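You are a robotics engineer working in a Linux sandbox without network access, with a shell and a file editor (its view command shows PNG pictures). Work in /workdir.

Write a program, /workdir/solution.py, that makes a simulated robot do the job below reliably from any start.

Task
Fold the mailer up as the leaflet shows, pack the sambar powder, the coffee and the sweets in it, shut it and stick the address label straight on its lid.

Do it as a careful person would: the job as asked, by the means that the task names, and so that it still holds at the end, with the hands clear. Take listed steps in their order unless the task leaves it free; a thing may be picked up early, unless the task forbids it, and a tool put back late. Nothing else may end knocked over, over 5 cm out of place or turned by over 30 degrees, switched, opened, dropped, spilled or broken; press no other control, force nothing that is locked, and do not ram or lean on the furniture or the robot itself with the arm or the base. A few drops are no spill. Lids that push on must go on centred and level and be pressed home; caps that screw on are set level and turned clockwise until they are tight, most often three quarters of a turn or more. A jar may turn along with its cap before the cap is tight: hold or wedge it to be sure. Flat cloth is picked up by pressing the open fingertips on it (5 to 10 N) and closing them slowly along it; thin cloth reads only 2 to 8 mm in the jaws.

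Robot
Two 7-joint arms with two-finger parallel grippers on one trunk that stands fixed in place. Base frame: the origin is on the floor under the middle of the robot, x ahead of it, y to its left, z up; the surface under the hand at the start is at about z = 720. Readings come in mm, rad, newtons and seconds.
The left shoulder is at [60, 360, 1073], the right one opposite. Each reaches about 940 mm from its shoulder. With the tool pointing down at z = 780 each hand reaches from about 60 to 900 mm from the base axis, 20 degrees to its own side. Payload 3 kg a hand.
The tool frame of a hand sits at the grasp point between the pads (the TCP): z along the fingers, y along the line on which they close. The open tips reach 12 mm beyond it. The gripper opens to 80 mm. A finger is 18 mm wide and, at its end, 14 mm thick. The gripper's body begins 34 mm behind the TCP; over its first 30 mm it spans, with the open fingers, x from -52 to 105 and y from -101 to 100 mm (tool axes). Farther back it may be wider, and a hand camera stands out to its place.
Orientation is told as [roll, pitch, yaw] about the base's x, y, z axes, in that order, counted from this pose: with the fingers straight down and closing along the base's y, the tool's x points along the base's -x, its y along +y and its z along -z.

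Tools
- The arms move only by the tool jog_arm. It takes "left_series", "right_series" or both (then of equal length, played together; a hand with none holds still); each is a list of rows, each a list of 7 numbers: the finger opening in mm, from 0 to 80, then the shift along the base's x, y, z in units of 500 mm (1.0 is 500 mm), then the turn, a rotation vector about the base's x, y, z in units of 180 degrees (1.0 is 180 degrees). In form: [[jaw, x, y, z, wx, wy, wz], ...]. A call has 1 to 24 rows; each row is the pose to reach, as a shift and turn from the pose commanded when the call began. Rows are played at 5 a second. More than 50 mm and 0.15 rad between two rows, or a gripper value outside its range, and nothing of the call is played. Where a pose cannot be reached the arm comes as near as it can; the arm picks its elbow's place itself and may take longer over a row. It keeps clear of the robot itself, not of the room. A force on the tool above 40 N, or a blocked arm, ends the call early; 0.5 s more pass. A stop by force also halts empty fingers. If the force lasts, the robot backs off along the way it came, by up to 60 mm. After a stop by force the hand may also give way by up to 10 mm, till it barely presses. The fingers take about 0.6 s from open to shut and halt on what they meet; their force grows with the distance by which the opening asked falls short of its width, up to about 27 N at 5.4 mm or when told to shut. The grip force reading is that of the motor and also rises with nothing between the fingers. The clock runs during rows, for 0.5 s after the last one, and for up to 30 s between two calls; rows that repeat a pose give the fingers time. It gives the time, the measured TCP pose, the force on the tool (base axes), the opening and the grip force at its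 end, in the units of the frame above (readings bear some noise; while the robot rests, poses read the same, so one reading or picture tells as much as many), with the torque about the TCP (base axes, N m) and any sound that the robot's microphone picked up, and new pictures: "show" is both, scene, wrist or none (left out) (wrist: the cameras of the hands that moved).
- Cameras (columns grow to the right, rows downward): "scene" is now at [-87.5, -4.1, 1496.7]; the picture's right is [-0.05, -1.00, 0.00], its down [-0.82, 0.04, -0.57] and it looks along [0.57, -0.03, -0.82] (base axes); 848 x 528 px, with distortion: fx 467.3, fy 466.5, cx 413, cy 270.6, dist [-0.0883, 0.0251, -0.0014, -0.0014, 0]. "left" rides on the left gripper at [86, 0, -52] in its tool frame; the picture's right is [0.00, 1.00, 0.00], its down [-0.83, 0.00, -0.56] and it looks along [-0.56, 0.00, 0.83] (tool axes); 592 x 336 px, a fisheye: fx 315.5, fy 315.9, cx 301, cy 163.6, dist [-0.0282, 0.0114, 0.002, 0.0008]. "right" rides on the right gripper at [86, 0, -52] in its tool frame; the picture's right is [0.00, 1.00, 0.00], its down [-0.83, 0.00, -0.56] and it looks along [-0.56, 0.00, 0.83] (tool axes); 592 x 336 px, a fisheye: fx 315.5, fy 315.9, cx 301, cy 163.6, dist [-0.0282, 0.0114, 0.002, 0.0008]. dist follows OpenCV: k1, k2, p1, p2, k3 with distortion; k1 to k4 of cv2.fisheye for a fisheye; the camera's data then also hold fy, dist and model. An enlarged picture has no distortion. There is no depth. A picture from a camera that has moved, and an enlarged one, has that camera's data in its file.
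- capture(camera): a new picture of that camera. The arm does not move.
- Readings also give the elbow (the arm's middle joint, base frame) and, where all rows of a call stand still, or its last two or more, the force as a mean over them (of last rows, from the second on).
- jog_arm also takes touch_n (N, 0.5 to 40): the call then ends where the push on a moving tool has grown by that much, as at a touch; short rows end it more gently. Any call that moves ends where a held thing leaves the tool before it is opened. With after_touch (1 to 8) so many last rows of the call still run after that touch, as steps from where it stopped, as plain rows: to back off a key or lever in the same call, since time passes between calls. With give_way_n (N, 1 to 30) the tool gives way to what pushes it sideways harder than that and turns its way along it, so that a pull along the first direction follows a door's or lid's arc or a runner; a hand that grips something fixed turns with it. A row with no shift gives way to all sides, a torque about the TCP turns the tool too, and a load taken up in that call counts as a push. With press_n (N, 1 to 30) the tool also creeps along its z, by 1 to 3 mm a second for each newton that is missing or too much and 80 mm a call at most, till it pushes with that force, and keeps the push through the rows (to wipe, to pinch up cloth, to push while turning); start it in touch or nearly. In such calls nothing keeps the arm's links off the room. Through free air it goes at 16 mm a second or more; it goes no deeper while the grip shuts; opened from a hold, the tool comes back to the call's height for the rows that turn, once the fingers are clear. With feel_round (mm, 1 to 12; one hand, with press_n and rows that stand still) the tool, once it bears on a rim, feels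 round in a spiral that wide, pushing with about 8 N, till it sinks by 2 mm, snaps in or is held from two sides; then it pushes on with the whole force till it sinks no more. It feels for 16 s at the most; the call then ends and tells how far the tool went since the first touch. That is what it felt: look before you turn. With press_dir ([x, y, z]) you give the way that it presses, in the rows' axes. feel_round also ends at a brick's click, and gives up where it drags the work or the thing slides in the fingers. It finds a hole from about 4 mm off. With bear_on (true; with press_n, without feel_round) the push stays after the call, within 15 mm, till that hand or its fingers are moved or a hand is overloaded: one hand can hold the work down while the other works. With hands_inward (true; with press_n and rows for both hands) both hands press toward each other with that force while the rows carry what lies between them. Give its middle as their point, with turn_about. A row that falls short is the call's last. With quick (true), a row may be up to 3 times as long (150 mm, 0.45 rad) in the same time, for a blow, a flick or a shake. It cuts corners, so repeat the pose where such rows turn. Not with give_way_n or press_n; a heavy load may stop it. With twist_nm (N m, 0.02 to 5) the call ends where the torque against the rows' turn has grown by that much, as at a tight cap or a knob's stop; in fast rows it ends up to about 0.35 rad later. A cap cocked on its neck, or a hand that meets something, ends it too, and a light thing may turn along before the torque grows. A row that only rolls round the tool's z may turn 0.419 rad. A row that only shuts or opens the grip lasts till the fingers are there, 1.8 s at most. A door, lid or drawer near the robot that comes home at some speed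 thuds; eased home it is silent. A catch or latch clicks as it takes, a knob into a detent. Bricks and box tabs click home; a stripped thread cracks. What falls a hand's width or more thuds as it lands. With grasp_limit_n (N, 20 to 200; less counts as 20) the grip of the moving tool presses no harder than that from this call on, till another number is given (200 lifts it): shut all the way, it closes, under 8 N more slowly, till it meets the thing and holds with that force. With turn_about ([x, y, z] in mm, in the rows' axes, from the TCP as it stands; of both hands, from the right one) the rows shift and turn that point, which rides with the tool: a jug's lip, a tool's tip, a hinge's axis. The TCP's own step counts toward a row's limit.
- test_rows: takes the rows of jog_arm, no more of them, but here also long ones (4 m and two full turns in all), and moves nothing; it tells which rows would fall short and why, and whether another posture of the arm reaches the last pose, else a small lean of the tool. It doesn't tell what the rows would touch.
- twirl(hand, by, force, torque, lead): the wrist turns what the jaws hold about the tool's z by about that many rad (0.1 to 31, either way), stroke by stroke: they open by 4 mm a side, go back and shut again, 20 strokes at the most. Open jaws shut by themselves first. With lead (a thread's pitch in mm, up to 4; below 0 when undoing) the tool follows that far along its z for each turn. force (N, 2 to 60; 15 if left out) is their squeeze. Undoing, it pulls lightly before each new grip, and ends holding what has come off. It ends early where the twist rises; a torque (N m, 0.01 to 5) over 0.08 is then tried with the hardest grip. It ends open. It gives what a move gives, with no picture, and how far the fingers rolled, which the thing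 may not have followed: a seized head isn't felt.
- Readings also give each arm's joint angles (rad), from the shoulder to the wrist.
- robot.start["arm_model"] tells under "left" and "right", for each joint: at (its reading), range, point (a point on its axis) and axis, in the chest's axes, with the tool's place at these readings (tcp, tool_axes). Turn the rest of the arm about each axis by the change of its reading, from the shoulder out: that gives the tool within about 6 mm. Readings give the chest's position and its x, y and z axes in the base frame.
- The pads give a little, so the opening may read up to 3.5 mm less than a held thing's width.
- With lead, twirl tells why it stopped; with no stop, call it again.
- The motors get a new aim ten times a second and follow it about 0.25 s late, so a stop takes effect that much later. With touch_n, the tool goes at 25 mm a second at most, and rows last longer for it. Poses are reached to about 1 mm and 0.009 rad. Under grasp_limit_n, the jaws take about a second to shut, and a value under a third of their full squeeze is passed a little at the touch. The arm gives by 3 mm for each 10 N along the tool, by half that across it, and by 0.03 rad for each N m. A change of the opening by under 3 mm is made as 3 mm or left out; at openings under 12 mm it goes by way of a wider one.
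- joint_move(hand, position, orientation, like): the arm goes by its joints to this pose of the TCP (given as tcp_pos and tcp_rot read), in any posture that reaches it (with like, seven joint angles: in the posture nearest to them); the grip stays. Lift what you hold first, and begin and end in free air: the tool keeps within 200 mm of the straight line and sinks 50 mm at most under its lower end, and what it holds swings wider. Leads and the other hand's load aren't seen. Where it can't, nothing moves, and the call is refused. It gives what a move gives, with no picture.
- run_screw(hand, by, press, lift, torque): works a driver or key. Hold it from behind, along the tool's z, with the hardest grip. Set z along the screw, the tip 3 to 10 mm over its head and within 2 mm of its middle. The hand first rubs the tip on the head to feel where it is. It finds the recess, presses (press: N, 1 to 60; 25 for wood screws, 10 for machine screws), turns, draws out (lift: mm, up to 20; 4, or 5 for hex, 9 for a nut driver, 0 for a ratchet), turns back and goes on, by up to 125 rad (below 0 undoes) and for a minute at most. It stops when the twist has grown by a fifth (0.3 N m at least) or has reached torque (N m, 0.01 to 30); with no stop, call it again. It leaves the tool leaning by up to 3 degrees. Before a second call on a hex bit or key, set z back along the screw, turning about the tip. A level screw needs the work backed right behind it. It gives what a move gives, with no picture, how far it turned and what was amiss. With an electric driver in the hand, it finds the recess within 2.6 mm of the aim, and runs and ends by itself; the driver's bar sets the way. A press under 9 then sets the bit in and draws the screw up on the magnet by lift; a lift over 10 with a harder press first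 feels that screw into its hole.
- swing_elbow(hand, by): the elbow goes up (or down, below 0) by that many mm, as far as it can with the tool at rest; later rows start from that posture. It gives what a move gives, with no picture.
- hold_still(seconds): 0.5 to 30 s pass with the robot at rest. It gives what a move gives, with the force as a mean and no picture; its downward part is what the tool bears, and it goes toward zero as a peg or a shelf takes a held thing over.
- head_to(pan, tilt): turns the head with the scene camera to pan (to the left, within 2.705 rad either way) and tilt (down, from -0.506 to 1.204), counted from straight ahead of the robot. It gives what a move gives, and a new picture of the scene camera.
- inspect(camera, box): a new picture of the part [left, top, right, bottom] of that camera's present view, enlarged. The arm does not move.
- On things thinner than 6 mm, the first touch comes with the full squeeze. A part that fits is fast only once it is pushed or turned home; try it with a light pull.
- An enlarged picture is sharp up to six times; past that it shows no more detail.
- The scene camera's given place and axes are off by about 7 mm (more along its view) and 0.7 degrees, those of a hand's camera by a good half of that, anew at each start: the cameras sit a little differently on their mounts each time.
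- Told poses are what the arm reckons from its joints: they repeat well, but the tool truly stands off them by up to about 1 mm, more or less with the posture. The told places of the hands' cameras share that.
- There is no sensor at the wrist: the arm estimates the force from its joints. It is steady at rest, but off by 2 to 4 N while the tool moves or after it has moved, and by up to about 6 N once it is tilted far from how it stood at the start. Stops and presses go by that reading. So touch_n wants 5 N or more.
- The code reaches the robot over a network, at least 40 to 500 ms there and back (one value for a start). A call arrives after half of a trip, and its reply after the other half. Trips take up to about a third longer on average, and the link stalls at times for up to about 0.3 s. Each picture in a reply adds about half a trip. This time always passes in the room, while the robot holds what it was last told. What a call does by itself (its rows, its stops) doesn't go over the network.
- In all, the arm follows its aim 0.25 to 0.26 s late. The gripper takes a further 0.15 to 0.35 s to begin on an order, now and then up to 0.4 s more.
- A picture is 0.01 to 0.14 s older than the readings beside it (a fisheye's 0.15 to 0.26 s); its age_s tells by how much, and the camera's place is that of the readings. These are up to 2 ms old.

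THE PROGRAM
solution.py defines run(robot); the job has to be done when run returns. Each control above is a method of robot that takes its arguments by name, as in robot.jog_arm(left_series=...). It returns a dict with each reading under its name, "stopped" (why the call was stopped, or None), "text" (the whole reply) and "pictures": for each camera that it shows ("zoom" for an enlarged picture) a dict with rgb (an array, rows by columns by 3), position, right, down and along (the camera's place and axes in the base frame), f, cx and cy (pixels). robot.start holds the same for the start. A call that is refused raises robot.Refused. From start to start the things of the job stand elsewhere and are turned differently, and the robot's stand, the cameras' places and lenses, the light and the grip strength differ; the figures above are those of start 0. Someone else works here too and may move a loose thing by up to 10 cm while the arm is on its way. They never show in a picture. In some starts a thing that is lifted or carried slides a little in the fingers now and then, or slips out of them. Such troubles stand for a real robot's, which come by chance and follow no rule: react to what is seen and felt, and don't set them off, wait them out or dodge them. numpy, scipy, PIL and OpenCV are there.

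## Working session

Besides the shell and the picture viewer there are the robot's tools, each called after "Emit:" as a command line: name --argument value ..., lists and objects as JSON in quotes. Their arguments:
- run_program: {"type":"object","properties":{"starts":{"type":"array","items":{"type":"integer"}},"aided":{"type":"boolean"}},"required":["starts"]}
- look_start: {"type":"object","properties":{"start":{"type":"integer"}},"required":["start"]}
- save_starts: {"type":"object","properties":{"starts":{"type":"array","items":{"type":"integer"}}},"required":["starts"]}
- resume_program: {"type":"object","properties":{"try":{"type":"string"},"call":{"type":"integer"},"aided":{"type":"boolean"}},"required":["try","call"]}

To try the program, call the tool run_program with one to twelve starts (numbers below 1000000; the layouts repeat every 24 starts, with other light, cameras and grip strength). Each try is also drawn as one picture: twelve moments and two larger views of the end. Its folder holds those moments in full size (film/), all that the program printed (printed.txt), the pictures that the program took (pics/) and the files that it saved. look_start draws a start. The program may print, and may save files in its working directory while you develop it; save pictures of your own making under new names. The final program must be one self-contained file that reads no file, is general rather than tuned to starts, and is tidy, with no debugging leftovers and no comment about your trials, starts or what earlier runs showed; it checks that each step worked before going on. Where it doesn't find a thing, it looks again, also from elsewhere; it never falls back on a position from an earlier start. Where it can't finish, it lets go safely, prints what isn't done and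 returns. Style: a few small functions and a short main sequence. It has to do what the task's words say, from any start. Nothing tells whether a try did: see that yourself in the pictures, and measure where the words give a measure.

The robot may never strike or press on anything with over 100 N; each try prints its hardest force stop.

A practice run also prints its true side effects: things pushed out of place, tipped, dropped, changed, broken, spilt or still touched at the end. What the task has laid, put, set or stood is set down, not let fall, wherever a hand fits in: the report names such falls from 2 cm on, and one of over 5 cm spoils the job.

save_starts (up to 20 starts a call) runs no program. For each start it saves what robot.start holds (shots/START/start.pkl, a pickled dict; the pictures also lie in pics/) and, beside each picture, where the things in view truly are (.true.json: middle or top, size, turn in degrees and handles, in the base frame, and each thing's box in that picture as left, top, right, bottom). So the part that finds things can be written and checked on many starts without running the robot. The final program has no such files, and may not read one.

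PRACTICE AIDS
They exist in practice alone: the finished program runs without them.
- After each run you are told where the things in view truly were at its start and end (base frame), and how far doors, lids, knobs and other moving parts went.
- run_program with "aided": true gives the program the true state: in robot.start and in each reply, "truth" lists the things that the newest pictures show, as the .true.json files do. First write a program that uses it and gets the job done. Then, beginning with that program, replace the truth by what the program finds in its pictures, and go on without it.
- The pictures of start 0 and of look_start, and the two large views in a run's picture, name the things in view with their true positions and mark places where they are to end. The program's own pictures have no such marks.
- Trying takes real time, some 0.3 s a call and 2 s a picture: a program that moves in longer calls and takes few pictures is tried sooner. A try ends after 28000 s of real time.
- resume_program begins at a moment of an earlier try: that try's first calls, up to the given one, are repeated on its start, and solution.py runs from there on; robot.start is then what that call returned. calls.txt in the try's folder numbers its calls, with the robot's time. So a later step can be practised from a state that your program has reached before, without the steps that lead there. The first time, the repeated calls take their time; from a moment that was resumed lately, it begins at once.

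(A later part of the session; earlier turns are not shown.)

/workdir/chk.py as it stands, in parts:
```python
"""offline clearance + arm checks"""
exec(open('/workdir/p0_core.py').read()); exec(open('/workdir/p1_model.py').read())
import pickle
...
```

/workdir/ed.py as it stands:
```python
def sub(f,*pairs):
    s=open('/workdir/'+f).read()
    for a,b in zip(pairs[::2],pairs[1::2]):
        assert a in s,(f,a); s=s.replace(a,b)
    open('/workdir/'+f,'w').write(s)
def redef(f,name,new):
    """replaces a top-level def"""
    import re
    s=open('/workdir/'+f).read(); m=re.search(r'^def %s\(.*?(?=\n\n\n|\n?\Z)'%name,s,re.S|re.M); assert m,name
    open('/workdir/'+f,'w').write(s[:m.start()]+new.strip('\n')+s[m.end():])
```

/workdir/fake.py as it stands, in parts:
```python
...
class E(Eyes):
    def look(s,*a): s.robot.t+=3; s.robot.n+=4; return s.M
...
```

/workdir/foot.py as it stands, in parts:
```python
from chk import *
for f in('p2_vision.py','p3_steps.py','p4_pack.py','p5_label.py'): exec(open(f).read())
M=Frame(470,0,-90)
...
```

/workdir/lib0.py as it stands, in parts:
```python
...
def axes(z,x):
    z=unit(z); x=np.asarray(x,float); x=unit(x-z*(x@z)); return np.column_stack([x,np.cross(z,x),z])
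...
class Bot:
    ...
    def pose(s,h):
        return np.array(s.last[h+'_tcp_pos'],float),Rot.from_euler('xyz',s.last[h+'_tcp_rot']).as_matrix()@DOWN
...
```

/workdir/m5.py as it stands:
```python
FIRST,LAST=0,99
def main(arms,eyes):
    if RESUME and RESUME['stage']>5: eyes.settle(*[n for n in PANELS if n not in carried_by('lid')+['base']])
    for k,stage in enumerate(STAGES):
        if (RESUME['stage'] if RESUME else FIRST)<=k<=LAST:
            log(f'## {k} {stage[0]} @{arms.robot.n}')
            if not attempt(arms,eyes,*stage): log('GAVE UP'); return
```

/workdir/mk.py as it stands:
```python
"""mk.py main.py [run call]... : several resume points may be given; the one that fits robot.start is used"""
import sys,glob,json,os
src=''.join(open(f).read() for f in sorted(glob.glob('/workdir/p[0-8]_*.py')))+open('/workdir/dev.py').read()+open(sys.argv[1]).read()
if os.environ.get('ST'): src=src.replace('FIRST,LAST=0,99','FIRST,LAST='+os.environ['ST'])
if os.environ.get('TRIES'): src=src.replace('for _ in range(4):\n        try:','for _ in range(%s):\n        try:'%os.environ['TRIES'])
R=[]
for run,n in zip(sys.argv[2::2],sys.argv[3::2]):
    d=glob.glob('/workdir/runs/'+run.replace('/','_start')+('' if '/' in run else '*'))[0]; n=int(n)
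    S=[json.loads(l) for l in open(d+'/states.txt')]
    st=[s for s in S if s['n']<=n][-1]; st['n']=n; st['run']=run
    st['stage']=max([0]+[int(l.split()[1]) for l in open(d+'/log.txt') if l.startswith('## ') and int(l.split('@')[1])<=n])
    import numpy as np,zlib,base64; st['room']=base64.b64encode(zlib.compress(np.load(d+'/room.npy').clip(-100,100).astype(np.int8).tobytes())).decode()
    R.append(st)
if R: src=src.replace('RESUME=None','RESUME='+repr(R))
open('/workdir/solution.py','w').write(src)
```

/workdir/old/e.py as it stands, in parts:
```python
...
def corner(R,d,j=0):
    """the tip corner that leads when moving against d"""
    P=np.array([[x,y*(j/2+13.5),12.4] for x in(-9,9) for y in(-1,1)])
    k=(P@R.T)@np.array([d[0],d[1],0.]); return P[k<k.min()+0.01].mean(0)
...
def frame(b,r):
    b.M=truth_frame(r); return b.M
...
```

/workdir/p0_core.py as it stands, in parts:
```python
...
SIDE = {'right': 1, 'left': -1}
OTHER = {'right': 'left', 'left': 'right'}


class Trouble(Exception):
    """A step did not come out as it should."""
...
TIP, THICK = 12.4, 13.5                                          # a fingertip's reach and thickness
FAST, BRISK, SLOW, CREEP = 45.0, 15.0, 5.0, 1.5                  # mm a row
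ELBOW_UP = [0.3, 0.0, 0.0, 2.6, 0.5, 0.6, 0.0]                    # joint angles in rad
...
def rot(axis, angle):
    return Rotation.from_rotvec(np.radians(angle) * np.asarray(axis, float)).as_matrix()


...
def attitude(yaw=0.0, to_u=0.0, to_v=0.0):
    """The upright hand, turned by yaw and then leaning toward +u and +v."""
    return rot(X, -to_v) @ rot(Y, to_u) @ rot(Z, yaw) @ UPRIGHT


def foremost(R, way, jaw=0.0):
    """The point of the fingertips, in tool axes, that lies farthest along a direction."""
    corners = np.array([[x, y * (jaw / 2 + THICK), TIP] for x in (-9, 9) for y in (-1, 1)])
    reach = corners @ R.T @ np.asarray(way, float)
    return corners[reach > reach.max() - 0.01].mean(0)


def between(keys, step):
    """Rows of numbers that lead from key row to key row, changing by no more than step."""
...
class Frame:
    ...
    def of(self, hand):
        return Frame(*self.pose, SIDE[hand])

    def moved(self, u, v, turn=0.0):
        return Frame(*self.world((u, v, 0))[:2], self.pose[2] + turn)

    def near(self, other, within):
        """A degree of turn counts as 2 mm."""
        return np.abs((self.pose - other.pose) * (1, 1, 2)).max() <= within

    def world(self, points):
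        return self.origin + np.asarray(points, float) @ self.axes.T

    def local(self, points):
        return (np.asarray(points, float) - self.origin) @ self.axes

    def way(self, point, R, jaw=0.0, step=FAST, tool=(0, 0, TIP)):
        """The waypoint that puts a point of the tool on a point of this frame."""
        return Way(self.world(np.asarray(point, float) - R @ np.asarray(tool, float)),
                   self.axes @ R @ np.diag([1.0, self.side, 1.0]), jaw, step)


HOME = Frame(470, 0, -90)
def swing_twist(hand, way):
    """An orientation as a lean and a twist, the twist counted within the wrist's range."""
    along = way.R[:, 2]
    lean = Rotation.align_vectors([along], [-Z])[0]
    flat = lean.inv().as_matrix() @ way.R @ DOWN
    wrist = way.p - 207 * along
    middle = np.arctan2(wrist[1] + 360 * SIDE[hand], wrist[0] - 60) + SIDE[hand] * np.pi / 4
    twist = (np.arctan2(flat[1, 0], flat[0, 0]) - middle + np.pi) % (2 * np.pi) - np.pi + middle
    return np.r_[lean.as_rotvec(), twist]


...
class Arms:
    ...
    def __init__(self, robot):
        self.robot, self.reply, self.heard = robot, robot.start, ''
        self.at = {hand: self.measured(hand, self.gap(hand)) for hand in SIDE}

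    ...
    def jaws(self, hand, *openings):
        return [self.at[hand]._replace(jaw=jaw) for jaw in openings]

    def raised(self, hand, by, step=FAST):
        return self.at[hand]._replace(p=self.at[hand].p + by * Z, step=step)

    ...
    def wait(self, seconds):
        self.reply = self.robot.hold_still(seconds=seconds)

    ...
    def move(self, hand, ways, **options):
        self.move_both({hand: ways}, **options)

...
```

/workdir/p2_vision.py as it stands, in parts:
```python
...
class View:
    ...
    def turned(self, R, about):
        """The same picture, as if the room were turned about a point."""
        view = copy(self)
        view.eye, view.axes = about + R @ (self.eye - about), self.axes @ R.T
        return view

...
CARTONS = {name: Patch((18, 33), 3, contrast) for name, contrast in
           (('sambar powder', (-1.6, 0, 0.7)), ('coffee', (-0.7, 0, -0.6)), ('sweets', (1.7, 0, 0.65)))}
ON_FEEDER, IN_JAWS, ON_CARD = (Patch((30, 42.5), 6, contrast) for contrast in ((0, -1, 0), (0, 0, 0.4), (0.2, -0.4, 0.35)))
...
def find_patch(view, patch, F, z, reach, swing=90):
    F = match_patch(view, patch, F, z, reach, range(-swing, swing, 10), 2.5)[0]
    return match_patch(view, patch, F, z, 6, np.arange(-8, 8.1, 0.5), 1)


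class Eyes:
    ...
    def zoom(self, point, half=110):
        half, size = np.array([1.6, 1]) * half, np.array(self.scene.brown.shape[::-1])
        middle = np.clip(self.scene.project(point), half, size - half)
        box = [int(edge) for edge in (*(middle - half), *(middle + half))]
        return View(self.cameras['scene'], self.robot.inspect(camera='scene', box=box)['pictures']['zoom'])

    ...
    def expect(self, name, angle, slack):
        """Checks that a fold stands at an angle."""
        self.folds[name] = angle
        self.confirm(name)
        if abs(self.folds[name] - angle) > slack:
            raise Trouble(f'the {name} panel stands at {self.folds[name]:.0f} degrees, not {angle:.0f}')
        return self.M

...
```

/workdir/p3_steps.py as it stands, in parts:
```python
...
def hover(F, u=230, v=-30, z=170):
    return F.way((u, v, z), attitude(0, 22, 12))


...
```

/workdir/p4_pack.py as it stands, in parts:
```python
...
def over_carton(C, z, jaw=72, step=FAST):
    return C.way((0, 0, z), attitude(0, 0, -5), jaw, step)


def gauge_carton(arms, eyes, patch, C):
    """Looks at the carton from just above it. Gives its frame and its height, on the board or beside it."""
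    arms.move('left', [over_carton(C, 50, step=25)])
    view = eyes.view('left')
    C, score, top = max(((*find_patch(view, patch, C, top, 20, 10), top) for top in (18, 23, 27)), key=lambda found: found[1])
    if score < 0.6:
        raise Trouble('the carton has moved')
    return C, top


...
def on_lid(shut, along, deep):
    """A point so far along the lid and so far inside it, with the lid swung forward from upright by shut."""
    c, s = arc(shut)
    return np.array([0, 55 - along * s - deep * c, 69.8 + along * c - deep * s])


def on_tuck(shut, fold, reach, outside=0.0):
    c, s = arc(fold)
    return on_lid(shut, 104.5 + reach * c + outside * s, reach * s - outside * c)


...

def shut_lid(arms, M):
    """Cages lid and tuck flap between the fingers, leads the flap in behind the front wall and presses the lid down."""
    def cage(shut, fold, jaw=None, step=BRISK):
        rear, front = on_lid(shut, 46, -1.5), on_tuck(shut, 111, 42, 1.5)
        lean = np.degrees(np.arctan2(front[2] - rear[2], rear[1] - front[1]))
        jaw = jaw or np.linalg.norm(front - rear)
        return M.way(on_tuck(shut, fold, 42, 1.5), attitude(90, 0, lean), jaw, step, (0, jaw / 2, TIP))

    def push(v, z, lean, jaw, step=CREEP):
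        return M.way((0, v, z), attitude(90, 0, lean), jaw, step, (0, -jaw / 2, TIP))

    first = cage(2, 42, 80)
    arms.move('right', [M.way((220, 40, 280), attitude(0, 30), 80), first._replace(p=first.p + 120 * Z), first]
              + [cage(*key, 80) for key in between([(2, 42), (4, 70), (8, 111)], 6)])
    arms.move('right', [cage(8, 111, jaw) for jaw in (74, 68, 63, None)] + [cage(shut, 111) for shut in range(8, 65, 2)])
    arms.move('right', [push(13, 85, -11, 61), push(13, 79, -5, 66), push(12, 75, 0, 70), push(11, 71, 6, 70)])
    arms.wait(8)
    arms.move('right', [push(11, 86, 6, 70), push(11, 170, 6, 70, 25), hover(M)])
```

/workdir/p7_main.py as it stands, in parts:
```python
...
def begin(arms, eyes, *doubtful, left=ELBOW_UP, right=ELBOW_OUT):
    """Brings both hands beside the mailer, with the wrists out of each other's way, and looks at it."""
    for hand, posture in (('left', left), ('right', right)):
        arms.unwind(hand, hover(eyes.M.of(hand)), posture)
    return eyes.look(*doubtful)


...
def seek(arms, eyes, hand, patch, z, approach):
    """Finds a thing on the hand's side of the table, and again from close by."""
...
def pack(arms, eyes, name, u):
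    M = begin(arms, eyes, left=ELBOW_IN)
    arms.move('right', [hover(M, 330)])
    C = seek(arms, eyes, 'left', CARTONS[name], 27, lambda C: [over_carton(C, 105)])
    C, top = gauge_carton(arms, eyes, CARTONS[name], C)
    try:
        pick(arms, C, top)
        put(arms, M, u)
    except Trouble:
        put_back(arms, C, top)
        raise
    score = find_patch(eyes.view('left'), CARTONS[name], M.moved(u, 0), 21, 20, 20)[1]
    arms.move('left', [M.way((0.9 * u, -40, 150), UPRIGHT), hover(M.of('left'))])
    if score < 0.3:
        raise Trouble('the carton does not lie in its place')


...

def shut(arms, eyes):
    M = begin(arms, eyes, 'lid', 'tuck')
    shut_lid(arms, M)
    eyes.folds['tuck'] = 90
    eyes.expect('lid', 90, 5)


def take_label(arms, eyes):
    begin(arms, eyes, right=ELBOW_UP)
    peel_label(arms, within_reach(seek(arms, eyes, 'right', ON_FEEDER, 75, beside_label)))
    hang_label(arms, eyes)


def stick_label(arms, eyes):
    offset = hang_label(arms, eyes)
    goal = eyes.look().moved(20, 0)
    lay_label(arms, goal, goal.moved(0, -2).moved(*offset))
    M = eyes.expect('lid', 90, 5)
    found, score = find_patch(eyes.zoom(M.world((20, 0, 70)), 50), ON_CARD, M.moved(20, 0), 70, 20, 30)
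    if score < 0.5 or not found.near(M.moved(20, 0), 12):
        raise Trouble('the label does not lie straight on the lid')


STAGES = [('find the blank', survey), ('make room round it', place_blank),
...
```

```bash
cd /workdir && export OMP_NUM_THREADS=1; cat > p5_label.py <<'E'


# ---------------------------------------------------------------- the label

def label_grip(F, u, v, z, jaw=0, step=SLOW, slope=45):
    """The hand from the side, its jaws sloping up toward the front; the point is the lower pad's top corner."""
    return F.way((u, v, z), rot(X, 90 - slope) @ attitude(-90, 70), jaw, step, (9, -jaw / 2, TIP))


def approach_label(arms, A):
    """Brings a hand beside the label: the right, unless its wrist would come too near its own shoulder."""
    hand = 'right' if np.linalg.norm(A.world((205, -50, 0))[:2] - SHOULDER['right']) > 235 else 'left'
    if hand == 'left':
        arms.move('right', [hover(HOME, 500, 60, 260)])
    arms.move(hand, [label_grip(A.of(hand), *point, 60, FAST) for point in ((60, 110, 220), (70, 10, 130))])
    return hand


def peel_label(arms, hand, A):
    """Lifts the label's free end with one finger, shuts the other on it and peels it off the feeder."""
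    arms.move(hand, [label_grip(A, 55, -32, 110, 60, 25), label_grip(A, 52, -32, 66, 60, 25), label_grip(A, 11, -32, 66, 60, 8),
                     label_grip(A, 11, -30, 90, 60, 3)])
    arms.move(hand, [label_grip(A, 11, -30, 90, jaw) for jaw in (52, 44, 36, 28, 20, 13, 6, 0, 0, 0)])
    arms.move(hand, [label_grip(A, 11, -27, 112, step=3), label_grip(A, 11, -14, 134, step=3), label_grip(A, 11, 25, 180, step=8)])


def hang_label(arms, eyes, hand):
    """Lets the label hang before the head's camera. Gives the shift and turn from it to where it should be in the jaws."""
    A = eyes.M.of(hand).moved(20, 30).of(hand)
    arms.move(hand, [label_grip(A, 11, -30, 200, 0, 25, slope) for slope in (60, 90)])
    view = eyes.zoom(A.world((0, -30, 160)), 50).turned(rot(eyes.M.axes[:, 0], 90), A.world((11, -30, 200)))
    found, score = find_patch(view, IN_JAWS, A, 200, 20, 40)
    if score < 0.5:
        raise Trouble('the label is not in the jaws')
    return *found.local(A.origin)[:2], A.pose[2] - found.pose[2]


def dab(A, u, v):
    """Waypoints that press the label down with the fingertips."""
    R = attitude(-90, -20)
    return [A.way((u, v, z), R, 0, step, foremost(R, -Z)) for z, step in ((78, BRISK), (67, CREEP), (67, CREEP), (67, CREEP), (78, SLOW))]


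def lay_label(arms, hand, goal, A):
    """Sets the label's far edge on the lid, holds it there with the other hand, lets the near end down and presses it all over."""
    other = OTHER[hand]
    arms.move(hand, [label_grip(A, 11, -6, 190, step=25), label_grip(A, 11, -6, 140, step=10)])
    arms.move(hand, [label_grip(A, 11, v, z, 0, 3, slope) for v, z, slope in ((-6, 130, 45), (-15, 118, 52), (-14, 110, 66), (-12, 106, 76))])
    arms.move(other, [goal.way((-60, 28, 130), attitude(-90, -20))] + dab(goal, -10, 28)[:-1])
    arms.move(hand, [label_grip(A, 11, -12, 106, 13, SLOW, 76)] * 2 + [label_grip(A, 11, -62, 100, 60, 3, 76)])
    arms.move(hand, [label_grip(A, 160, -65, 160, 50, 25, 76), hover(goal)])
    arms.move(other, dab(goal, -10, 28)[-1:] + [way for v in (28, 9, -10, -29) for u in (0, -21, 21) for way in dab(goal, u, v)])
    arms.move(other, [arms.raised(other, 60, 20), hover(goal.of(other))])
E
python3 - <<'E'
from ed import *
sub('p0_core.py',"OTHER = {'right': 'left', 'left': 'right'}\n","OTHER = {'right': 'left', 'left': 'right'}\nSHOULDER = {'right': (60, -360), 'left': (60, 360)}\n",
"""    wrist = way.p - 207 * along
    middle = np.arctan2(wrist[1] + 360 * SIDE[hand], wrist[0] - 60) + SIDE[hand] * np.pi / 4
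""","""    x, y = (way.p - 207 * along)[:2] - SHOULDER[hand]
    middle = np.arctan2(y, x) + SIDE[hand] * np.pi / 4
""","self.robot, self.reply, self.heard = robot, robot.start, ''","self.robot, self.reply, self.heard, self.labeller = robot, robot.start, '', None")
redef('p7_main.py','seek','''def seek(arms, eyes, scout, patch, z, approach):
    """Finds a thing on one hand's side of the table, and again from close by. Gives the hand that is there, and the thing's frame."""
    for u, v in ((380, -50), (220, -80), (470, 40)):
        arms.move(scout, [HOME.of(scout).way((u, v, 260), attitude(0, 0, 20), 80)])
        found, score = find_patch(eyes.view(scout), patch, HOME.of(scout).moved(u, v + 70), z, 300)
        for _ in range(3):
            if score < 0.5:
                break
            aim, hand = found, approach(arms, found)
            found, score = find_patch(eyes.view(hand), patch, aim, z, 130)
            if score > 0.5 and found.near(aim, 20):
                return hand, found
    raise Trouble('it is nowhere to be seen')''')
sub('p7_main.py',"C = seek(arms, eyes, 'left', CARTONS[name], 27, lambda C: [over_carton(C, 105)])","_, C = seek(arms, eyes, 'left', CARTONS[name], 27, approach_carton)")
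sub('p4_pack.py',"def gauge_carton(","""def approach_carton(arms, C):
    arms.move('left', [over_carton(C, 105)])
    return 'left'


def gauge_carton(""")
redef('p7_main.py','take_label','''def take_label(arms, eyes):
    begin(arms, eyes, right=ELBOW_UP)
    hand, A = seek(arms, eyes, 'right', ON_FEEDER, 75, approach_label)
    peel_label(arms, hand, A.of(hand))
    hang_label(arms, eyes, hand)
    arms.labeller = hand''')
redef('p7_main.py','stick_label','''def stick_label(arms, eyes):
    hand = arms.labeller
    arms.move(OTHER[hand], [hover(eyes.M.of(OTHER[hand]))])
    offset = hang_label(arms, eyes, hand)
    goal = eyes.look().of(hand).moved(20, 0)
    lay_label(arms, hand, goal.of(hand), goal.moved(0, -2).moved(*offset).of(hand))
    goal = eyes.expect('lid', 90, 5).of(hand).moved(20, 0)
    found, score = find_patch(eyes.zoom(goal.world(70 * Z), 50), ON_CARD, goal, 70, 20, 30)
    if score < 0.5 or not found.near(goal, 12):
        raise Trouble('the label does not lie straight on the lid')''')
redef('p4_pack.py','shut_lid','''def tuck_in(arms, M, ajar):
    """Cages lid and tuck flap between the fingers and leads the flap in behind the front wall."""
    def cage(shut, fold, jaw=None):
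        rear, front = on_lid(shut, 46, -1.5), on_tuck(shut, 111, 42, 1.5)
        lean = np.degrees(np.arctan2(front[2] - rear[2], rear[1] - front[1]))
        jaw = jaw or np.linalg.norm(front - rear)
        return M.way(on_tuck(shut, fold, 42, 1.5), attitude(90, 0, lean), jaw, BRISK, (0, jaw / 2, TIP))

    first, caged = cage(ajar + 2, 42, 80), min(ajar + 8, 44)
    arms.move('right', [M.way((220, 40, 280), attitude(0, 30), 80), first._replace(p=first.p + 120 * Z), first]
              + [cage(*key, 80) for key in between([(ajar + 2, 42), (caged, 111)], 6)])
    arms.move('right', [cage(caged, 111, jaw) for jaw in (74, 68, 63, None)] + [cage(*key) for key in between([(caged, 111), (64, 111)], 2)])


def over_lid(M, v, z, lean, jaw, step=CREEP):
    return M.way((0, v, z), attitude(90, 0, lean), jaw, step, (0, -jaw / 2, TIP))


def press_lid(arms, M):
    arms.move('right', [over_lid(M, *key) for key in ((13, 85, -11, 61), (13, 79, -5, 66), (12, 75, 0, 70), (11, 71, 6, 70))])
    arms.wait(8)
    arms.move('right', [over_lid(M, 11, 86, 6, 70), over_lid(M, 11, 170, 6, 70, 25), hover(M)])''')
redef('p7_main.py','shut','''def shut(arms, eyes):
    M = begin(arms, eyes, 'lid', 'tuck')
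    if eyes.folds['lid'] < 68:
        tuck_in(arms, M, eyes.folds['lid'])
    else:
        arms.move('right', [over_lid(M, 13, 135, 0, 61, 25)])
    press_lid(arms, M)
    eyes.folds['tuck'] = 90
    eyes.expect('lid', 90, 5)''')
E
cat fake.py | head -50; python3 mk.py m5.py && python3 fake.py 2>&1 | tail -4
```

```text
"""dry run of the stages with perfect eyes: checks row limits, sums time"""
from vis import *
import pickle
class R:
    class Refused(Exception): pass
    def __init__(s):
        s.start=pickle.load(open('/workdir/shots/5/start.pkl','rb')); s.r=dict(s.start); s.r['text']='click'; s.t=0; s.held=2.7; s.n=0
    def out(s): s.r=dict(s.r); s.r['t']=s.t; s.n+=1; return s.r
    def jog_arm(s,**kw):
        n=0
        if 'grasp_limit_n' in kw: s.held=43.5 if kw['grasp_limit_n']==20 else 2.7
        for h in('left','right'):
            if h+'_series' in kw:
                A=np.array([[0]*7]+kw[h+'_series']); n=len(A)-1; assert n<=24
                assert np.linalg.norm(np.diff(A[:,1:4],axis=0),axis=1).max()*500<=50
                Q=Rotation.from_rotvec(A[:,4:]*np.pi); assert (Q[1:]*Q[:-1].inv()).magnitude().max()<=0.15
                s.r[h+'_finger_gap']=max(s.held,A[-1,0])
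        s.t+=n*0.2+0.7; return s.out()
    def hold_still(s,seconds): s.t+=seconds; return s.out()
    def capture(s,**kw): s.t+=0.2; return s.out()
    def inspect(s,**kw): r=s.capture(); r['pictures']['zoom']=r['pictures']['scene']; return r
    joint_move=head_to=swing_elbow=capture
class E(Eyes):
    def look(s,*a): s.robot.t+=3; s.robot.n+=4; return s.M
import vis; vis.find_patch=lambda view,patch,F,*a:(F,0.9)
r=R(); arms=Arms(r); eyes=E(r); eyes.M=Frame(489,-22,-83); eyes.room=np.load('runs/069_start29/room.npy')
for st in STAGES[1:]: print(st[0],attempt(arms,eyes,*st),round(r.t),r.n)
retreat(arms,eyes)
fold the tuck flap True 605 384
shut the lid True 648 405
peel the label off True 678 425
stick the label on True 755 452
```

Emit:
run_program --starts '[51,56,33,34,35,50,53]' --aided true

```text
start 51: the program ran to its end; ended at 530 s after 250 calls; force stops 0; side effects: none; picture: runs/085_start51/film.png
truly, at the start (base frame, mm): mailer middle [375.0, 193.0, 721.0], turned -90.0 degrees; sambar powder middle [432.0, 492.0, 738.0], turned -36.0 degrees; mailer inside top [379.0, 193.0, 723.0], turned -90.0 degrees; coffee middle [478.0, 563.0, 738.0], turned -32.0 degrees; sweets middle [524.0, 635.0, 738.0], turned -28.0 degrees; address label middle [338.0, -176.0, 795.0], turned -120.0 degrees; mailer right back ear middle [463.0, 80.0, 721.0], turned to 0.0 degrees (shut 90.0, open 0.0); mailer right lid wing middle [551.0, 87.0, 721.0], turned to 0.0 degrees (shut 90.0, open 0.0); mailer right outer wall middle [376.0, 65.0, 721.0], turned to -0.0 degrees (shut 90.0, open 0.0); mailer right wall top middle [376.0, 27.0, 721.0], turned to 0.0 degrees (shut 90.0, open 0.0); mailer right inner wall middle [376.0, -10.0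, 721.0], turned to 0.0 degrees (shut 90.0, open 0.0); mailer back wall middle [463.0, 194.0, 721.0], turned to -0.0 degrees (shut 90.0, open 0.0); mailer lid middle [550.0, 195.0, 721.0], turned to -0.0 degrees (shut 90.0, open 0.0); parcel goods board middle [478.0, 563.0, 724.0], turned -32.0 degrees; mailer right front ear middle [288.0, 79.0, 721.0], turned to -0.0 degrees (shut 90.0, open 0.0); mailer tuck flap middle [633.0, 195.0, 721.0], turned to -0.0 degrees (shut 90.0, open 0.0)
truly, at the end (base frame, mm): mailer middle [462.0, 152.0, 743.0], turned -98.0 degrees; sambar powder middle [432.0, 492.0, 738.0], turned -36.0 degrees; mailer inside top [466.0, 152.0, 742.0], turned -98.0 degrees; coffee middle [478.0, 563.0, 738.0], turned -32.0 degrees; sweets middle [524.0, 635.0, 738.0], turned -28.0 degrees; address label middle [338.0, -176.0, 795.0], turned -120.0 degrees; mailer left front ear middle [433.0, 271.0, 796.0], turned to -0.6 degrees (shut 90.0, open 0.0); mailer right front ear middle [403.0, 45.0, 796.0], turned to -0.4 degrees (shut 90.0, open 0.0); mailer right inner wall middle [435.0, -49.0, 743.0], turned to -0.0 degrees (shut 90.0, open 0.0); mailer left inner wall middle [489.0, 354.0, 744.0], turned to 1.0 degrees (shut 90.0, open 0.0); mailer right wall top middle [440.0, -12.0, 743.0], turned to 0.1 degrees (shut 90.0, open 0.0); mailer left wall top middle [484.0, 317.0, 743.0], turned to 0.9 degrees (shut 90.0, open 0.0); label feeder middle [373.0, -196.0, 757.0], turned -120.0 degrees; mailer right outer wall middle [445.0, 25.0, 743.0], turned to 0.5 degrees (shut 90.0, open 0.0); mailer left outer wall middle [479.0, 279.0, 743.0], turned to 0.1 degrees (shut 90.0, open 0.0); mailer front wall middle [418.0, 158.0, 797.0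], turned to 77.9 degrees (shut 90.0, open 0.0)
truly, parts that move: mailer right back ear turns from 90 (shut) to 0 (open) degrees: 0 at the start, 0 to 0 on the way, 0 at the end; mailer right lid wing turns from 90 (shut) to 0 (open) degrees: 0 at the start, 0 to 0.3 on the way, 0.3 at the end; mailer right outer wall turns from 90 (shut) to 0 (open) degrees: -0 at the start, -0 to 0.5 on the way, 0.5 at the end; mailer right wall top turns from 90 (shut) to 0 (open) degrees: 0 at the start, 0 to 0.2 on the way, 0.1 at the end; mailer right inner wall turns from 90 (shut) to 0 (open) degrees: 0 at the start, 0 to 0 on the way, -0 at the end; mailer back wall turns from 90 (shut) to 0 (open) degrees: -0 at the start, -0 to 61.9 on the way, 22.9 at the end; mailer lid turns from 90 (shut) to 0 (open) degrees: -0 at the start, -1 to 10.5 on the way, 7.2 at the end; mailer right front ear turns from 90 (shut) to 0 (open) degrees: -0 at the start, -0.4 to -0 on the way, -0.4 at the end

start 56: the program ran to its end; ended at 1291 s after 584 calls; force stops 0; side effects: none; picture: runs/085_start56/film.png
truly, at the start (base frame, mm): mailer middle [456.0, 125.0, 721.0], turned -134.0 degrees; sambar powder middle [611.0, 497.0, 738.0], turned 73.0 degrees; mailer inside top [459.0, 122.0, 723.0], turned -134.0 degrees; coffee middle [528.0, 516.0, 738.0], turned 77.0 degrees; sweets middle [445.0, 535.0, 738.0], turned 81.0 degrees; address label middle [441.0, -204.0, 795.0], turned -112.0 degrees; mailer left lid wing middle [657.0, 80.0, 721.0], turned to 0.0 degrees (shut 90.0, open 0.0); mailer lid middle [582.0, 2.0, 721.0], turned to -0.0 degrees (shut 90.0, open 0.0); mailer tuck flap middle [642.0, -56.0, 721.0], turned to -0.0 degrees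 (shut 90.0, open 0.0); mailer left back ear middle [598.0, 146.0, 721.0], turned to 0.0 degrees (shut 90.0, open 0.0); mailer back wall middle [520.0, 63.0, 721.0], turned to -0.0 degrees (shut 90.0, open 0.0); mailer right lid wing middle [507.0, -74.0, 721.0], turned to 0.0 degrees (shut 90.0, open 0.0); mailer leaflet middle [927.0, 34.0, 853.0], turned -94.0 degrees; mailer right back ear middle [439.0, -18.0, 721.0], turned to 0.0 degrees (shut 90.0, open 0.0); mailer left outer wall middle [545.0, 216.0, 721.0], turned to -0.0 degrees (shut 90.0, open 0.0); mailer left wall top middle [572.0, 244.0, 721.0], turned to 0.0 degrees (shut 90.0, open 0.0)
truly, at the end (base frame, mm): mailer middle [504.0, 30.0, 721.0], turned -93.0 degrees; address label middle [502.0, 9.0, 790.0], turned -92.0 degrees; label feeder middle [479.0, -219.0, 757.0], turned -112.0 degrees; mailer left wall top middle [509.0, 121.0, 791.0], turned to 88.9 degrees (shut 90.0, open 0.0); mailer left outer wall middle [509.0, 124.0, 756.0], turned to 89.6 degrees (shut 90.0, open 0.0); mailer left front ear middle [478.0, 122.0, 755.0], turned to 89.5 degrees (shut 90.0, open 0.0); mailer left inner wall middle [508.0, 117.0, 757.0], turned to 90.5 degrees (shut 90.0, open 0.0); mailer left lid wing middle [510.0, 110.0, 763.0], turned to 94.7 degrees (shut 90.0, open 0.0); mailer right wall top middle [500.0, -60.0, 791.0], turned to 88.2 degrees (shut 90.0, open 0.0); mailer right outer wall middle [499.0, -63.0, 756.0], turned to 89.6 degrees (shut 90.0, open 0.0); mailer right front ear middle [469.0, -58.0, 755.0], turned to 89.5 degrees (shut 90.0, open 0.0); mailer right inner wall middle [500.0, -56.0, 757.0], turned to 91.2 degrees (shut 90.0, open 0.0); mailer right lid wing middle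 [502.0, -49.0, 763.0], turned to 94.8 degrees (shut 90.0, open 0.0); mailer lid middle [504.0, 30.0, 788.0], turned to 91.5 degrees (shut 90.0, open 0.0); mailer front wall middle [450.0, 33.0, 756.0], turned to 89.4 degrees (shut 90.0, open 0.0); mailer tuck flap middle [453.0, 33.0, 755.0], turned to 88.1 degrees (shut 90.0, open 0.0)
truly, parts that move: mailer left lid wing turns from 90 (shut) to 0 (open) degrees: 0 at the start, 0 to 160.1 on the way, 94.7 at the end; mailer lid turns from 90 (shut) to 0 (open) degrees: -0 at the start, -1.4 to 91.5 on the way, 91.5 at the end; mailer tuck flap turns from 90 (shut) to 0 (open) degrees: -0 at the start, -0 to 117.1 on the way, 88.1 at the end; mailer left back ear turns from 90 (shut) to 0 (open) degrees: 0 at the start, -19 to 144.6 on the way, 89.5 at the end; mailer back wall turns from 90 (shut) to 0 (open) degrees: -0 at the start, -0 to 144.6 on the way, 91 at the end; mailer right lid wing turns from 90 (shut) to 0 (open) degrees: 0 at the start, 0 to 160 on the way, 94.8 at the end; mailer right back ear turns from 90 (shut) to 0 (open) degrees: 0 at the start, -19 to 157.7 on the way, 89.5 at the end; mailer left outer wall turns from 90 (shut) to 0 (open) degrees: -0 at the start, -0 to 90.4 on the way, 89.6 at the end

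start 33: the program ran to its end; ended at 648 s after 387 calls; force stops 0; side effects: none; picture: runs/085_start33/film.png
truly, at the start (base frame, mm): mailer middle [430.0, 29.0, 721.0], turned -124.0 degrees; sambar powder middle [374.0, 379.0, 738.0], turned -27.0 degrees; mailer inside top [433.0, 27.0, 723.0], turned -124.0 degrees; coffee middle [407.0, 458.0, 738.0], turned -23.0 degrees; sweets middle [439.0, 536.0, 738.0], turned -19.0 degrees; address label middle [410.0, -296.0, 795.0], turned -67.0 degrees; mailer back wall middle [503.0, -21.0, 721.0], turned to -0.0 degrees (shut 90.0, open 0.0); parcel goods board middle [407.0, 458.0, 724.0], turned -23.0 degrees; mailer left back ear middle [566.0, 74.0, 721.0], turned to 0.0 degrees (shut 90.0, open 0.0); mailer lid middle [575.0, -69.0, 721.0], turned to -0.0 degrees (shut 90.0, open 0.0); mailer left lid wing middle [635.0, 20.0, 721.0], turned to 0.0 degrees (shut 90.0, open 0.0); mailer left outer wall middle [502.0, 135.0, 721.0], turned to -0.0 degrees (shut 90.0, open 0.0); mailer right back ear middle [438.0, -114.0, 721.0], turned to 0.0 degrees (shut 90.0, open 0.0); mailer left wall top middle [523.0, 166.0, 721.0], turned to 0.0 degrees (shut 90.0, open 0.0); mailer right lid wing middle [515.0, -158.0, 721.0], turned to 0.0 degrees (shut 90.0, open 0.0); mailer front wall middle [357.0, 79.0, 721.0], turned to 0.0 degrees (shut 90.0, open 0.0)
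truly, at the end (base frame, mm): mailer middle [491.0, -19.0, 721.0], turned -90.0 degrees; sambar powder middle [460.0, 147.0, 729.0], turned 2.0 degrees; mailer inside top [495.0, -19.0, 723.0], turned -90.0 degrees; coffee middle [407.0, 458.0, 738.0], turned -23.0 degrees; sweets middle [439.0, 536.0, 738.0], turned -19.0 degrees; address label middle [410.0, -296.0, 795.0], turned -67.0 degrees; mailer right lid wing middle [546.0, -127.0, 843.0], turned to 0.0 degrees (shut 90.0, open 0.0); mailer left lid wing middle [545.0, 88.0, 843.0], turned to 1.1 degrees (shut 90.0, open 0.0); label feeder middle [447.0, -280.0, 757.0], turned -67.0 degrees; mailer tuck flap middle [545.0, -19.0, 926.0], turned to 1.4 degrees (shut 90.0, open 0.0); mailer right wall top middle [491.0, -110.0, 791.0], turned to 88.1 degrees (shut 90.0, open 0.0); mailer left wall top middle [491.0, 71.0, 791.0], turned to 89.3 degrees (shut 90.0, open 0.0); mailer right outer wall middle [491.0, -113.0, 756.0], turned to 89.6 degrees (shut 90.0, open 0.0); mailer left outer wall middle [491.0, 74.0, 756.0], turned to 89.6 degrees (shut 90.0, open 0.0); mailer right front ear middle [461.0, -109.0, 755.0], turned to 89.5 degrees (shut 90.0, open 0.0); mailer left front ear middle [461.0, 71.0, 755.0], turned to 89.5 degrees (shut 90.0, open 0.0)
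truly, parts that move: mailer back wall turns from 90 (shut) to 0 (open) degrees: -0 at the start, -0 to 145.3 on the way, 89.4 at the end; mailer left back ear turns from 90 (shut) to 0 (open) degrees: 0 at the start, -20.7 to 144.8 on the way, 89.5 at the end; mailer lid turns from 90 (shut) to 0 (open) degrees: -0 at the start, -0 to 10.7 on the way, 0.6 at the end; mailer left lid wing turns from 90 (shut) to 0 (open) degrees: 0 at the start, 0 to 1.3 on the way, 1.1 at the end; mailer left outer wall turns from 90 (shut) to 0 (open) degrees: -0 at the start, -0 to 90.4 on the way, 89.6 at the end; mailer right back ear turns from 90 (shut) to 0 (open) degrees: 0 at the start, -20.7 to 157 on the way, 89.5 at the end; mailer left wall top turns from 90 (shut) to 0 (open) degrees: 0 at the start, -0.3 to 93.8 on the way, 89.3 at the end; mailer right lid wing turns from 90 (shut) to 0 (open) degrees: 0 at the start, 0 to 0 on the way, 0 at the end

start 34: the program ran to its end; ended at 467 s after 249 calls; force stops 0; side effects: none; picture: runs/085_start34/film.png
truly, at the start (base frame, mm): mailer middle [479.0, 59.0, 721.0], turned -159.0 degrees; sambar powder middle [450.0, 468.0, 738.0], turned -163.0 degrees; mailer inside top [481.0, 55.0, 723.0], turned -159.0 degrees; coffee middle [480.0, 389.0, 738.0], turned -159.0 degrees; sweets middle [511.0, 309.0, 738.0], turned -155.0 degrees; address label middle [507.0, -375.0, 795.0], turned -99.0 degrees; parcel goods board middle [480.0, 389.0, 724.0], turned -159.0 degrees; mailer back wall middle [510.0, -24.0, 721.0], turned to -0.0 degrees (shut 90.0, open 0.0); mailer lid middle [541.0, -106.0, 721.0], turned to -0.0 degrees (shut 90.0, open 0.0); mailer right back ear middle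 [403.0, -63.0, 721.0], turned to 0.0 degrees (shut 90.0, open 0.0); mailer right lid wing middle [440.0, -143.0, 721.0], turned to 0.0 degrees (shut 90.0, open 0.0); mailer right outer wall middle [359.0, 13.0, 721.0], turned to -0.0 degrees (shut 90.0, open 0.0); mailer tuck flap middle [570.0, -183.0, 721.0], turned to -0.0 degrees (shut 90.0, open 0.0); mailer left back ear middle [616.0, 17.0, 721.0], turned to 0.0 degrees (shut 90.0, open 0.0); mailer left lid wing middle [642.0, -67.0, 721.0], turned to 0.0 degrees (shut 90.0, open 0.0); mailer right wall top middle [324.0, 0.0, 721.0], turned to -0.0 degrees (shut 90.0, open 0.0)
truly, at the end (base frame, mm): mailer middle [440.0, -81.0, 721.0], turned -93.0 degrees; sambar powder middle [450.0, 468.0, 738.0], turned -163.0 degrees; mailer inside top [444.0, -81.0, 723.0], turned -93.0 degrees; coffee middle [480.0, 389.0, 738.0], turned -159.0 degrees; sweets middle [511.0, 309.0, 738.0], turned -155.0 degrees; address label middle [507.0, -375.0, 795.0], turned -99.0 degrees; mailer right front ear middle [380.0, -192.0, 755.0], turned to -0.1 degrees (shut 90.0, open 0.0); mailer front wall middle [386.0, -78.0, 756.0], turned to 89.9 degrees (shut 90.0, open 0.0); mailer right lid wing middle [492.0, -191.0, 843.0], turned to 0.0 degrees (shut 90.0, open 0.0); mailer lid middle [497.0, -84.0, 843.0], turned to 1.0 degrees (shut 90.0, open 0.0); mailer right outer wall middle [433.0, -209.0, 722.0], turned to 0.6 degrees (shut 90.0, open 0.0); mailer tuck flap middle [498.0, -84.0, 926.0], turned to 1.4 degrees (shut 90.0, open 0.0); mailer right back ear middle [493.0, -197.0, 754.0], turned to -8.1 degrees (shut 90.0, open 0.0); mailer right wall top middle [432.0, -247.0, 722.0], turned to 1.2 degrees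 (shut 90.0, open 0.0); mailer back wall middle [495.0, -84.0, 756.0], turned to 88.0 degrees (shut 90.0, open 0.0); mailer right inner wall middle [430.0, -284.0, 724.0], turned to 1.2 degrees (shut 90.0, open 0.0)
truly, parts that move: mailer back wall turns from 90 (shut) to 0 (open) degrees: -0 at the start, -0 to 145.4 on the way, 88 at the end; mailer lid turns from 90 (shut) to 0 (open) degrees: -0 at the start, -0 to 10.8 on the way, 1 at the end; mailer right back ear turns from 90 (shut) to 0 (open) degrees: 0 at the start, -21.2 to 0 on the way, -8.1 at the end; mailer right lid wing turns from 90 (shut) to 0 (open) degrees: 0 at the start, 0 to 0 on the way, 0 at the end; mailer right outer wall turns from 90 (shut) to 0 (open) degrees: -0 at the start, -0 to 2.7 on the way, 0.6 at the end; mailer tuck flap turns from 90 (shut) to 0 (open) degrees: -0 at the start, -0 to 5.9 on the way, 1.4 at the end; mailer left back ear turns from 90 (shut) to 0 (open) degrees: 0 at the start, -21.2 to 145.1 on the way, 89.5 at the end; mailer left lid wing turns from 90 (shut) to 0 (open) degrees: 0 at the start, 0 to 1.3 on the way, 1.1 at the end

start 35: the program ran to its end; ended at 1052 s after 572 calls; force stops 0; side effects: none; picture: runs/085_start35/film.png
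truly, at the start (base frame, mm): mailer middle [465.0, 82.0, 721.0], turned -70.0 degrees; sambar powder middle [569.0, 499.0, 738.0], turned 116.0 degrees; mailer inside top [468.0, 83.0, 723.0], turned -70.0 degrees; coffee middle [496.0, 456.0, 738.0], turned 120.0 degrees; sweets middle [422.0, 414.0, 738.0], turned 124.0 degrees; address label middle [451.0, -233.0, 795.0], turned -107.0 degrees; parcel goods board middle [496.0, 456.0, 724.0], turned 120.0 degrees; mailer right back ear middle [585.0, 4.0, 721.0], turned to 0.0 degrees (shut 90.0, open 0.0); mailer right lid wing middle [666.0, 39.0, 721.0], turned to 0.0 degrees (shut 90.0, open 0.0); mailer back wall middle [548.0, 111.0, 721.0], turned to -0.0 degrees (shut 90.0, open 0.0); mailer lid middle [630.0, 141.0, 721.0], turned to -0.0 degrees (shut 90.0, open 0.0); mailer right outer wall middle [508.0, -39.0, 721.0], turned to -0.0 degrees (shut 90.0, open 0.0); mailer right wall top middle [521.0, -75.0, 721.0], turned to 0.0 degrees (shut 90.0, open 0.0); mailer right inner wall middle [533.0, -110.0, 721.0], turned to 0.0 degrees (shut 90.0, open 0.0); mailer tuck flap middle [708.0, 169.0, 721.0], turned to -0.0 degrees (shut 90.0, open 0.0); mailer left back ear middle [508.0, 218.0, 721.0], turned to 0.0 degrees (shut 90.0, open 0.0)
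truly, at the end (base frame, mm): address label middle [491.0, -13.0, 790.0], turned -82.0 degrees; label feeder middle [490.0, -245.0, 757.0], turned -107.0 degrees; mailer right wall top middle [495.0, -79.0, 791.0], turned to 88.4 degrees (shut 90.0, open 0.0); mailer left wall top middle [501.0, 101.0, 791.0], turned to 88.4 degrees (shut 90.0, open 0.0); mailer right outer wall middle [495.0, -82.0, 756.0], turned to 89.6 degrees (shut 90.0, open 0.0); mailer left outer wall middle [501.0, 104.0, 756.0], turned to 89.6 degrees (shut 90.0, open 0.0); mailer right lid wing middle [497.0, -69.0, 763.0], turned to 93.8 degrees (shut 90.0, open 0.0); mailer left lid wing middle [503.0, 91.0, 763.0], turned to 93.6 degrees (shut 90.0, open 0.0); mailer left front ear middle [471.0, 102.0, 755.0], turned to 89.5 degrees (shut 90.0, open 0.0); mailer right inner wall middle [495.0, -75.0, 757.0], turned to 91.0 degrees (shut 90.0, open 0.0); mailer left inner wall middle [501.0, 97.0, 757.0], turned to 91.0 degrees (shut 90.0, open 0.0); mailer lid middle [498.0, 11.0, 788.0], turned to 91.5 degrees (shut 90.0, open 0.0); mailer front wall middle [444.0, 13.0, 756.0], turned to 89.4 degrees (shut 90.0, open 0.0); mailer tuck flap middle [447.0, 13.0, 755.0], turned to 88.1 degrees (shut 90.0, open 0.0); mailer back wall middle [551.0, 9.0, 756.0], turned to 91.0 degrees (shut 90.0, open 0.0); parcel goods board middle [496.0, 456.0, 724.0], turned 120.0 degrees
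truly, parts that move: mailer right back ear turns from 90 (shut) to 0 (open) degrees: 0 at the start, -21.6 to 157.1 on the way, 89.5 at the end; mailer right lid wing turns from 90 (shut) to 0 (open) degrees: 0 at the start, 0 to 162.9 on the way, 93.8 at the end; mailer back wall turns from 90 (shut) to 0 (open) degrees: -0 at the start, -0 to 145.6 on the way, 91 at the end; mailer lid turns from 90 (shut) to 0 (open) degrees: -0 at the start, -1.9 to 91.5 on the way, 91.5 at the end; mailer right outer wall turns from 90 (shut) to 0 (open) degrees: -0 at the start, -1.1 to 90.4 on the way, 89.6 at the end; mailer right wall top turns from 90 (shut) to 0 (open) degrees: 0 at the start, 0 to 99.2 on the way, 88.4 at the end; mailer right inner wall turns from 90 (shut) to 0 (open) degrees: 0 at the start, 0 to 100.3 on the way, 91 at the end; mailer tuck flap turns from 90 (shut) to 0 (open) degrees: -0 at the start, -0 to 116.6 on the way, 88.1 at the end

start 50: the program ran to its end; ended at 1080 s after 519 calls; force stops 0; side effects: none; picture: runs/085_start50/film.png
truly, at the start (base frame, mm): mailer middle [481.0, 63.0, 721.0], turned -83.0 degrees; sambar powder middle [364.0, 361.0, 738.0], turned 4.0 degrees; mailer inside top [485.0, 63.0, 723.0], turned -83.0 degrees; coffee middle [353.0, 446.0, 738.0], turned 8.0 degrees; sweets middle [342.0, 530.0, 738.0], turned 12.0 degrees; address label middle [490.0, -301.0, 795.0], turned -78.0 degrees; mailer back wall middle [569.0, 73.0, 721.0], turned to -0.0 degrees (shut 90.0, open 0.0); mailer right back ear middle [581.0, -40.0, 721.0], turned to 0.0 degrees (shut 90.0, open 0.0); mailer right outer wall middle [496.0, -64.0, 721.0], turned to -0.0 degrees (shut 90.0, open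 0.0); mailer right lid wing middle [667.0, -24.0, 721.0], turned to 0.0 degrees (shut 90.0, open 0.0); mailer lid middle [655.0, 83.0, 721.0], turned to -0.0 degrees (shut 90.0, open 0.0); mailer right wall top middle [500.0, -102.0, 721.0], turned to 0.0 degrees (shut 90.0, open 0.0); parcel goods board middle [353.0, 446.0, 724.0], turned 8.0 degrees; mailer right inner wall middle [504.0, -139.0, 721.0], turned to 0.0 degrees (shut 90.0, open 0.0); mailer left inner wall middle [458.0, 264.0, 721.0], turned to 0.0 degrees (shut 90.0, open 0.0); mailer left back ear middle [554.0, 186.0, 721.0], turned to 0.0 degrees (shut 90.0, open 0.0)
truly, at the end (base frame, mm): mailer middle [500.0, -29.0, 721.0], turned -91.0 degrees; address label middle [495.0, -48.0, 790.0], turned -92.0 degrees; label feeder middle [531.0, -292.0, 757.0], turned -78.0 degrees; mailer left wall top middle [501.0, 61.0, 791.0], turned to 88.3 degrees (shut 90.0, open 0.0); mailer left outer wall middle [501.0, 65.0, 756.0], turned to 89.6 degrees (shut 90.0, open 0.0); mailer left front ear middle [471.0, 62.0, 755.0], turned to 89.5 degrees (shut 90.0, open 0.0); mailer left inner wall middle [501.0, 58.0, 757.0], turned to 91.1 degrees (shut 90.0, open 0.0); mailer left lid wing middle [503.0, 52.0, 763.0], turned to 93.7 degrees (shut 90.0, open 0.0); mailer right wall top middle [499.0, -119.0, 791.0], turned to 87.3 degrees (shut 90.0, open 0.0); mailer right outer wall middle [499.0, -122.0, 756.0], turned to 89.6 degrees (shut 90.0, open 0.0); mailer right front ear middle [469.0, -118.0, 755.0], turned to 89.5 degrees (shut 90.0, open 0.0); mailer right inner wall middle [499.0, -115.0, 757.0], turned to 92.1 degrees (shut 90.0, open 0.0); mailer right lid wing middle [501.0, -109.0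, 763.0], turned to 93.4 degrees (shut 90.0, open 0.0); mailer lid middle [500.0, -29.0, 788.0], turned to 91.5 degrees (shut 90.0, open 0.0); mailer front wall middle [446.0, -28.0, 756.0], turned to 89.4 degrees (shut 90.0, open 0.0); mailer tuck flap middle [449.0, -28.0, 755.0], turned to 88.1 degrees (shut 90.0, open 0.0)
truly, parts that move: mailer back wall turns from 90 (shut) to 0 (open) degrees: -0 at the start, -0.1 to 144.9 on the way, 91 at the end; mailer right back ear turns from 90 (shut) to 0 (open) degrees: 0 at the start, -19.6 to 157.6 on the way, 89.5 at the end; mailer right outer wall turns from 90 (shut) to 0 (open) degrees: -0 at the start, -0.1 to 90.4 on the way, 89.6 at the end; mailer right lid wing turns from 90 (shut) to 0 (open) degrees: 0 at the start, 0 to 161 on the way, 93.4 at the end; mailer lid turns from 90 (shut) to 0 (open) degrees: -0 at the start, -1.7 to 91.5 on the way, 91.5 at the end; mailer right wall top turns from 90 (shut) to 0 (open) degrees: 0 at the start, 0 to 99.2 on the way, 87.3 at the end; mailer right inner wall turns from 90 (shut) to 0 (open) degrees: 0 at the start, 0 to 104 on the way, 92.1 at the end; mailer left inner wall turns from 90 (shut) to 0 (open) degrees: 0 at the start, 0 to 103.7 on the way, 91.1 at the end

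start 53: the program ran to its end; ended at 908 s after 520 calls; force stops 0; side effects: none; picture: runs/085_start53/film.png
truly, at the start (base frame, mm): mailer middle [489.0, -22.0, 721.0], turned -83.0 degrees; sambar powder middle [494.0, 397.0, 738.0], turned -134.0 degrees; mailer inside top [493.0, -22.0, 723.0], turned -83.0 degrees; coffee middle [558.0, 342.0, 738.0], turned -130.0 degrees; sweets middle [623.0, 287.0, 738.0], turned -126.0 degrees; address label middle [505.0, -467.0, 795.0], turned -46.0 degrees; mailer right lid wing middle [677.0, -107.0, 721.0], turned to 0.0 degrees (shut 90.0, open 0.0); parcel goods board middle [558.0, 342.0, 724.0], turned -130.0 degrees; mailer right back ear middle [590.0, -124.0, 721.0], turned to 0.0 degrees (shut 90.0, open 0.0); mailer left inner wall middle [464.0, 179.0, 721.0], turned to 0.0 degrees (shut 90.0, open 0.0); mailer left wall top middle [468.0, 142.0, 721.0], turned to 0.0 degrees (shut 90.0, open 0.0); mailer right wall top middle [510.0, -187.0, 721.0], turned to 0.0 degrees (shut 90.0, open 0.0); mailer right inner wall middle [515.0, -224.0, 721.0], turned to 0.0 degrees (shut 90.0, open 0.0); mailer right outer wall middle [506.0, -149.0, 721.0], turned to -0.0 degrees (shut 90.0, open 0.0); mailer lid middle [663.0, 0.0, 721.0], turned to -0.0 degrees (shut 90.0, open 0.0); mailer left outer wall middle [473.0, 105.0, 721.0], turned to -0.0 degrees (shut 90.0, open 0.0)
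truly, at the end (base frame, mm): mailer middle [498.0, -29.0, 721.0], turned -90.0 degrees; address label middle [494.0, -48.0, 790.0], turned -90.0 degrees; mailer left wall top middle [497.0, 62.0, 791.0], turned to 88.2 degrees (shut 90.0, open 0.0); mailer left outer wall middle [497.0, 65.0, 756.0], turned to 89.6 degrees (shut 90.0, open 0.0); mailer left front ear middle [467.0, 61.0, 755.0], turned to 89.5 degrees (shut 90.0, open 0.0); mailer left lid wing middle [499.0, 52.0, 763.0], turned to 93.1 degrees (shut 90.0, open 0.0); mailer left inner wall middle [498.0, 58.0, 757.0], turned to 91.2 degrees (shut 90.0, open 0.0); mailer right wall top middle [498.0, -119.0, 791.0], turned to 88.0 degrees (shut 90.0, open 0.0); mailer right outer wall middle [498.0, -122.0, 756.0], turned to 89.6 degrees (shut 90.0, open 0.0); label feeder middle [535.0, -439.0, 757.0], turned -46.0 degrees; mailer right front ear middle [468.0, -119.0, 755.0], turned to 89.5 degrees (shut 90.0, open 0.0); mailer right inner wall middle [498.0, -115.0, 757.0], turned to 91.4 degrees (shut 90.0, open 0.0); mailer right lid wing middle [500.0, -109.0, 763.0], turned to 94.3 degrees (shut 90.0, open 0.0); mailer lid middle [498.0, -29.0, 788.0], turned to 91.5 degrees (shut 90.0, open 0.0); parcel goods board middle [558.0, 342.0, 724.0], turned -130.0 degrees; mailer front wall middle [444.0, -29.0, 756.0], turned to 89.4 degrees (shut 90.0, open 0.0)
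truly, parts that move: mailer right lid wing turns from 90 (shut) to 0 (open) degrees: 0 at the start, 0 to 160.1 on the way, 94.3 at the end; mailer right back ear turns from 90 (shut) to 0 (open) degrees: 0 at the start, -21.5 to 156.8 on the way, 89.5 at the end; mailer left inner wall turns from 90 (shut) to 0 (open) degrees: 0 at the start, 0 to 105.5 on the way, 91.2 at the end; mailer left wall top turns from 90 (shut) to 0 (open) degrees: 0 at the start, -0.3 to 97.1 on the way, 88.2 at the end; mailer right wall top turns from 90 (shut) to 0 (open) degrees: 0 at the start, 0 to 98.9 on the way, 88 at the end; mailer right inner wall turns from 90 (shut) to 0 (open) degrees: 0 at the start, 0 to 105.7 on the way, 91.4 at the end; mailer right outer wall turns from 90 (shut) to 0 (open) degrees: -0 at the start, -0 to 90.4 on the way, 89.6 at the end; mailer lid turns from 90 (shut) to 0 (open) degrees: -0 at the start, -1.7 to 91.5 on the way, 91.5 at the end
```

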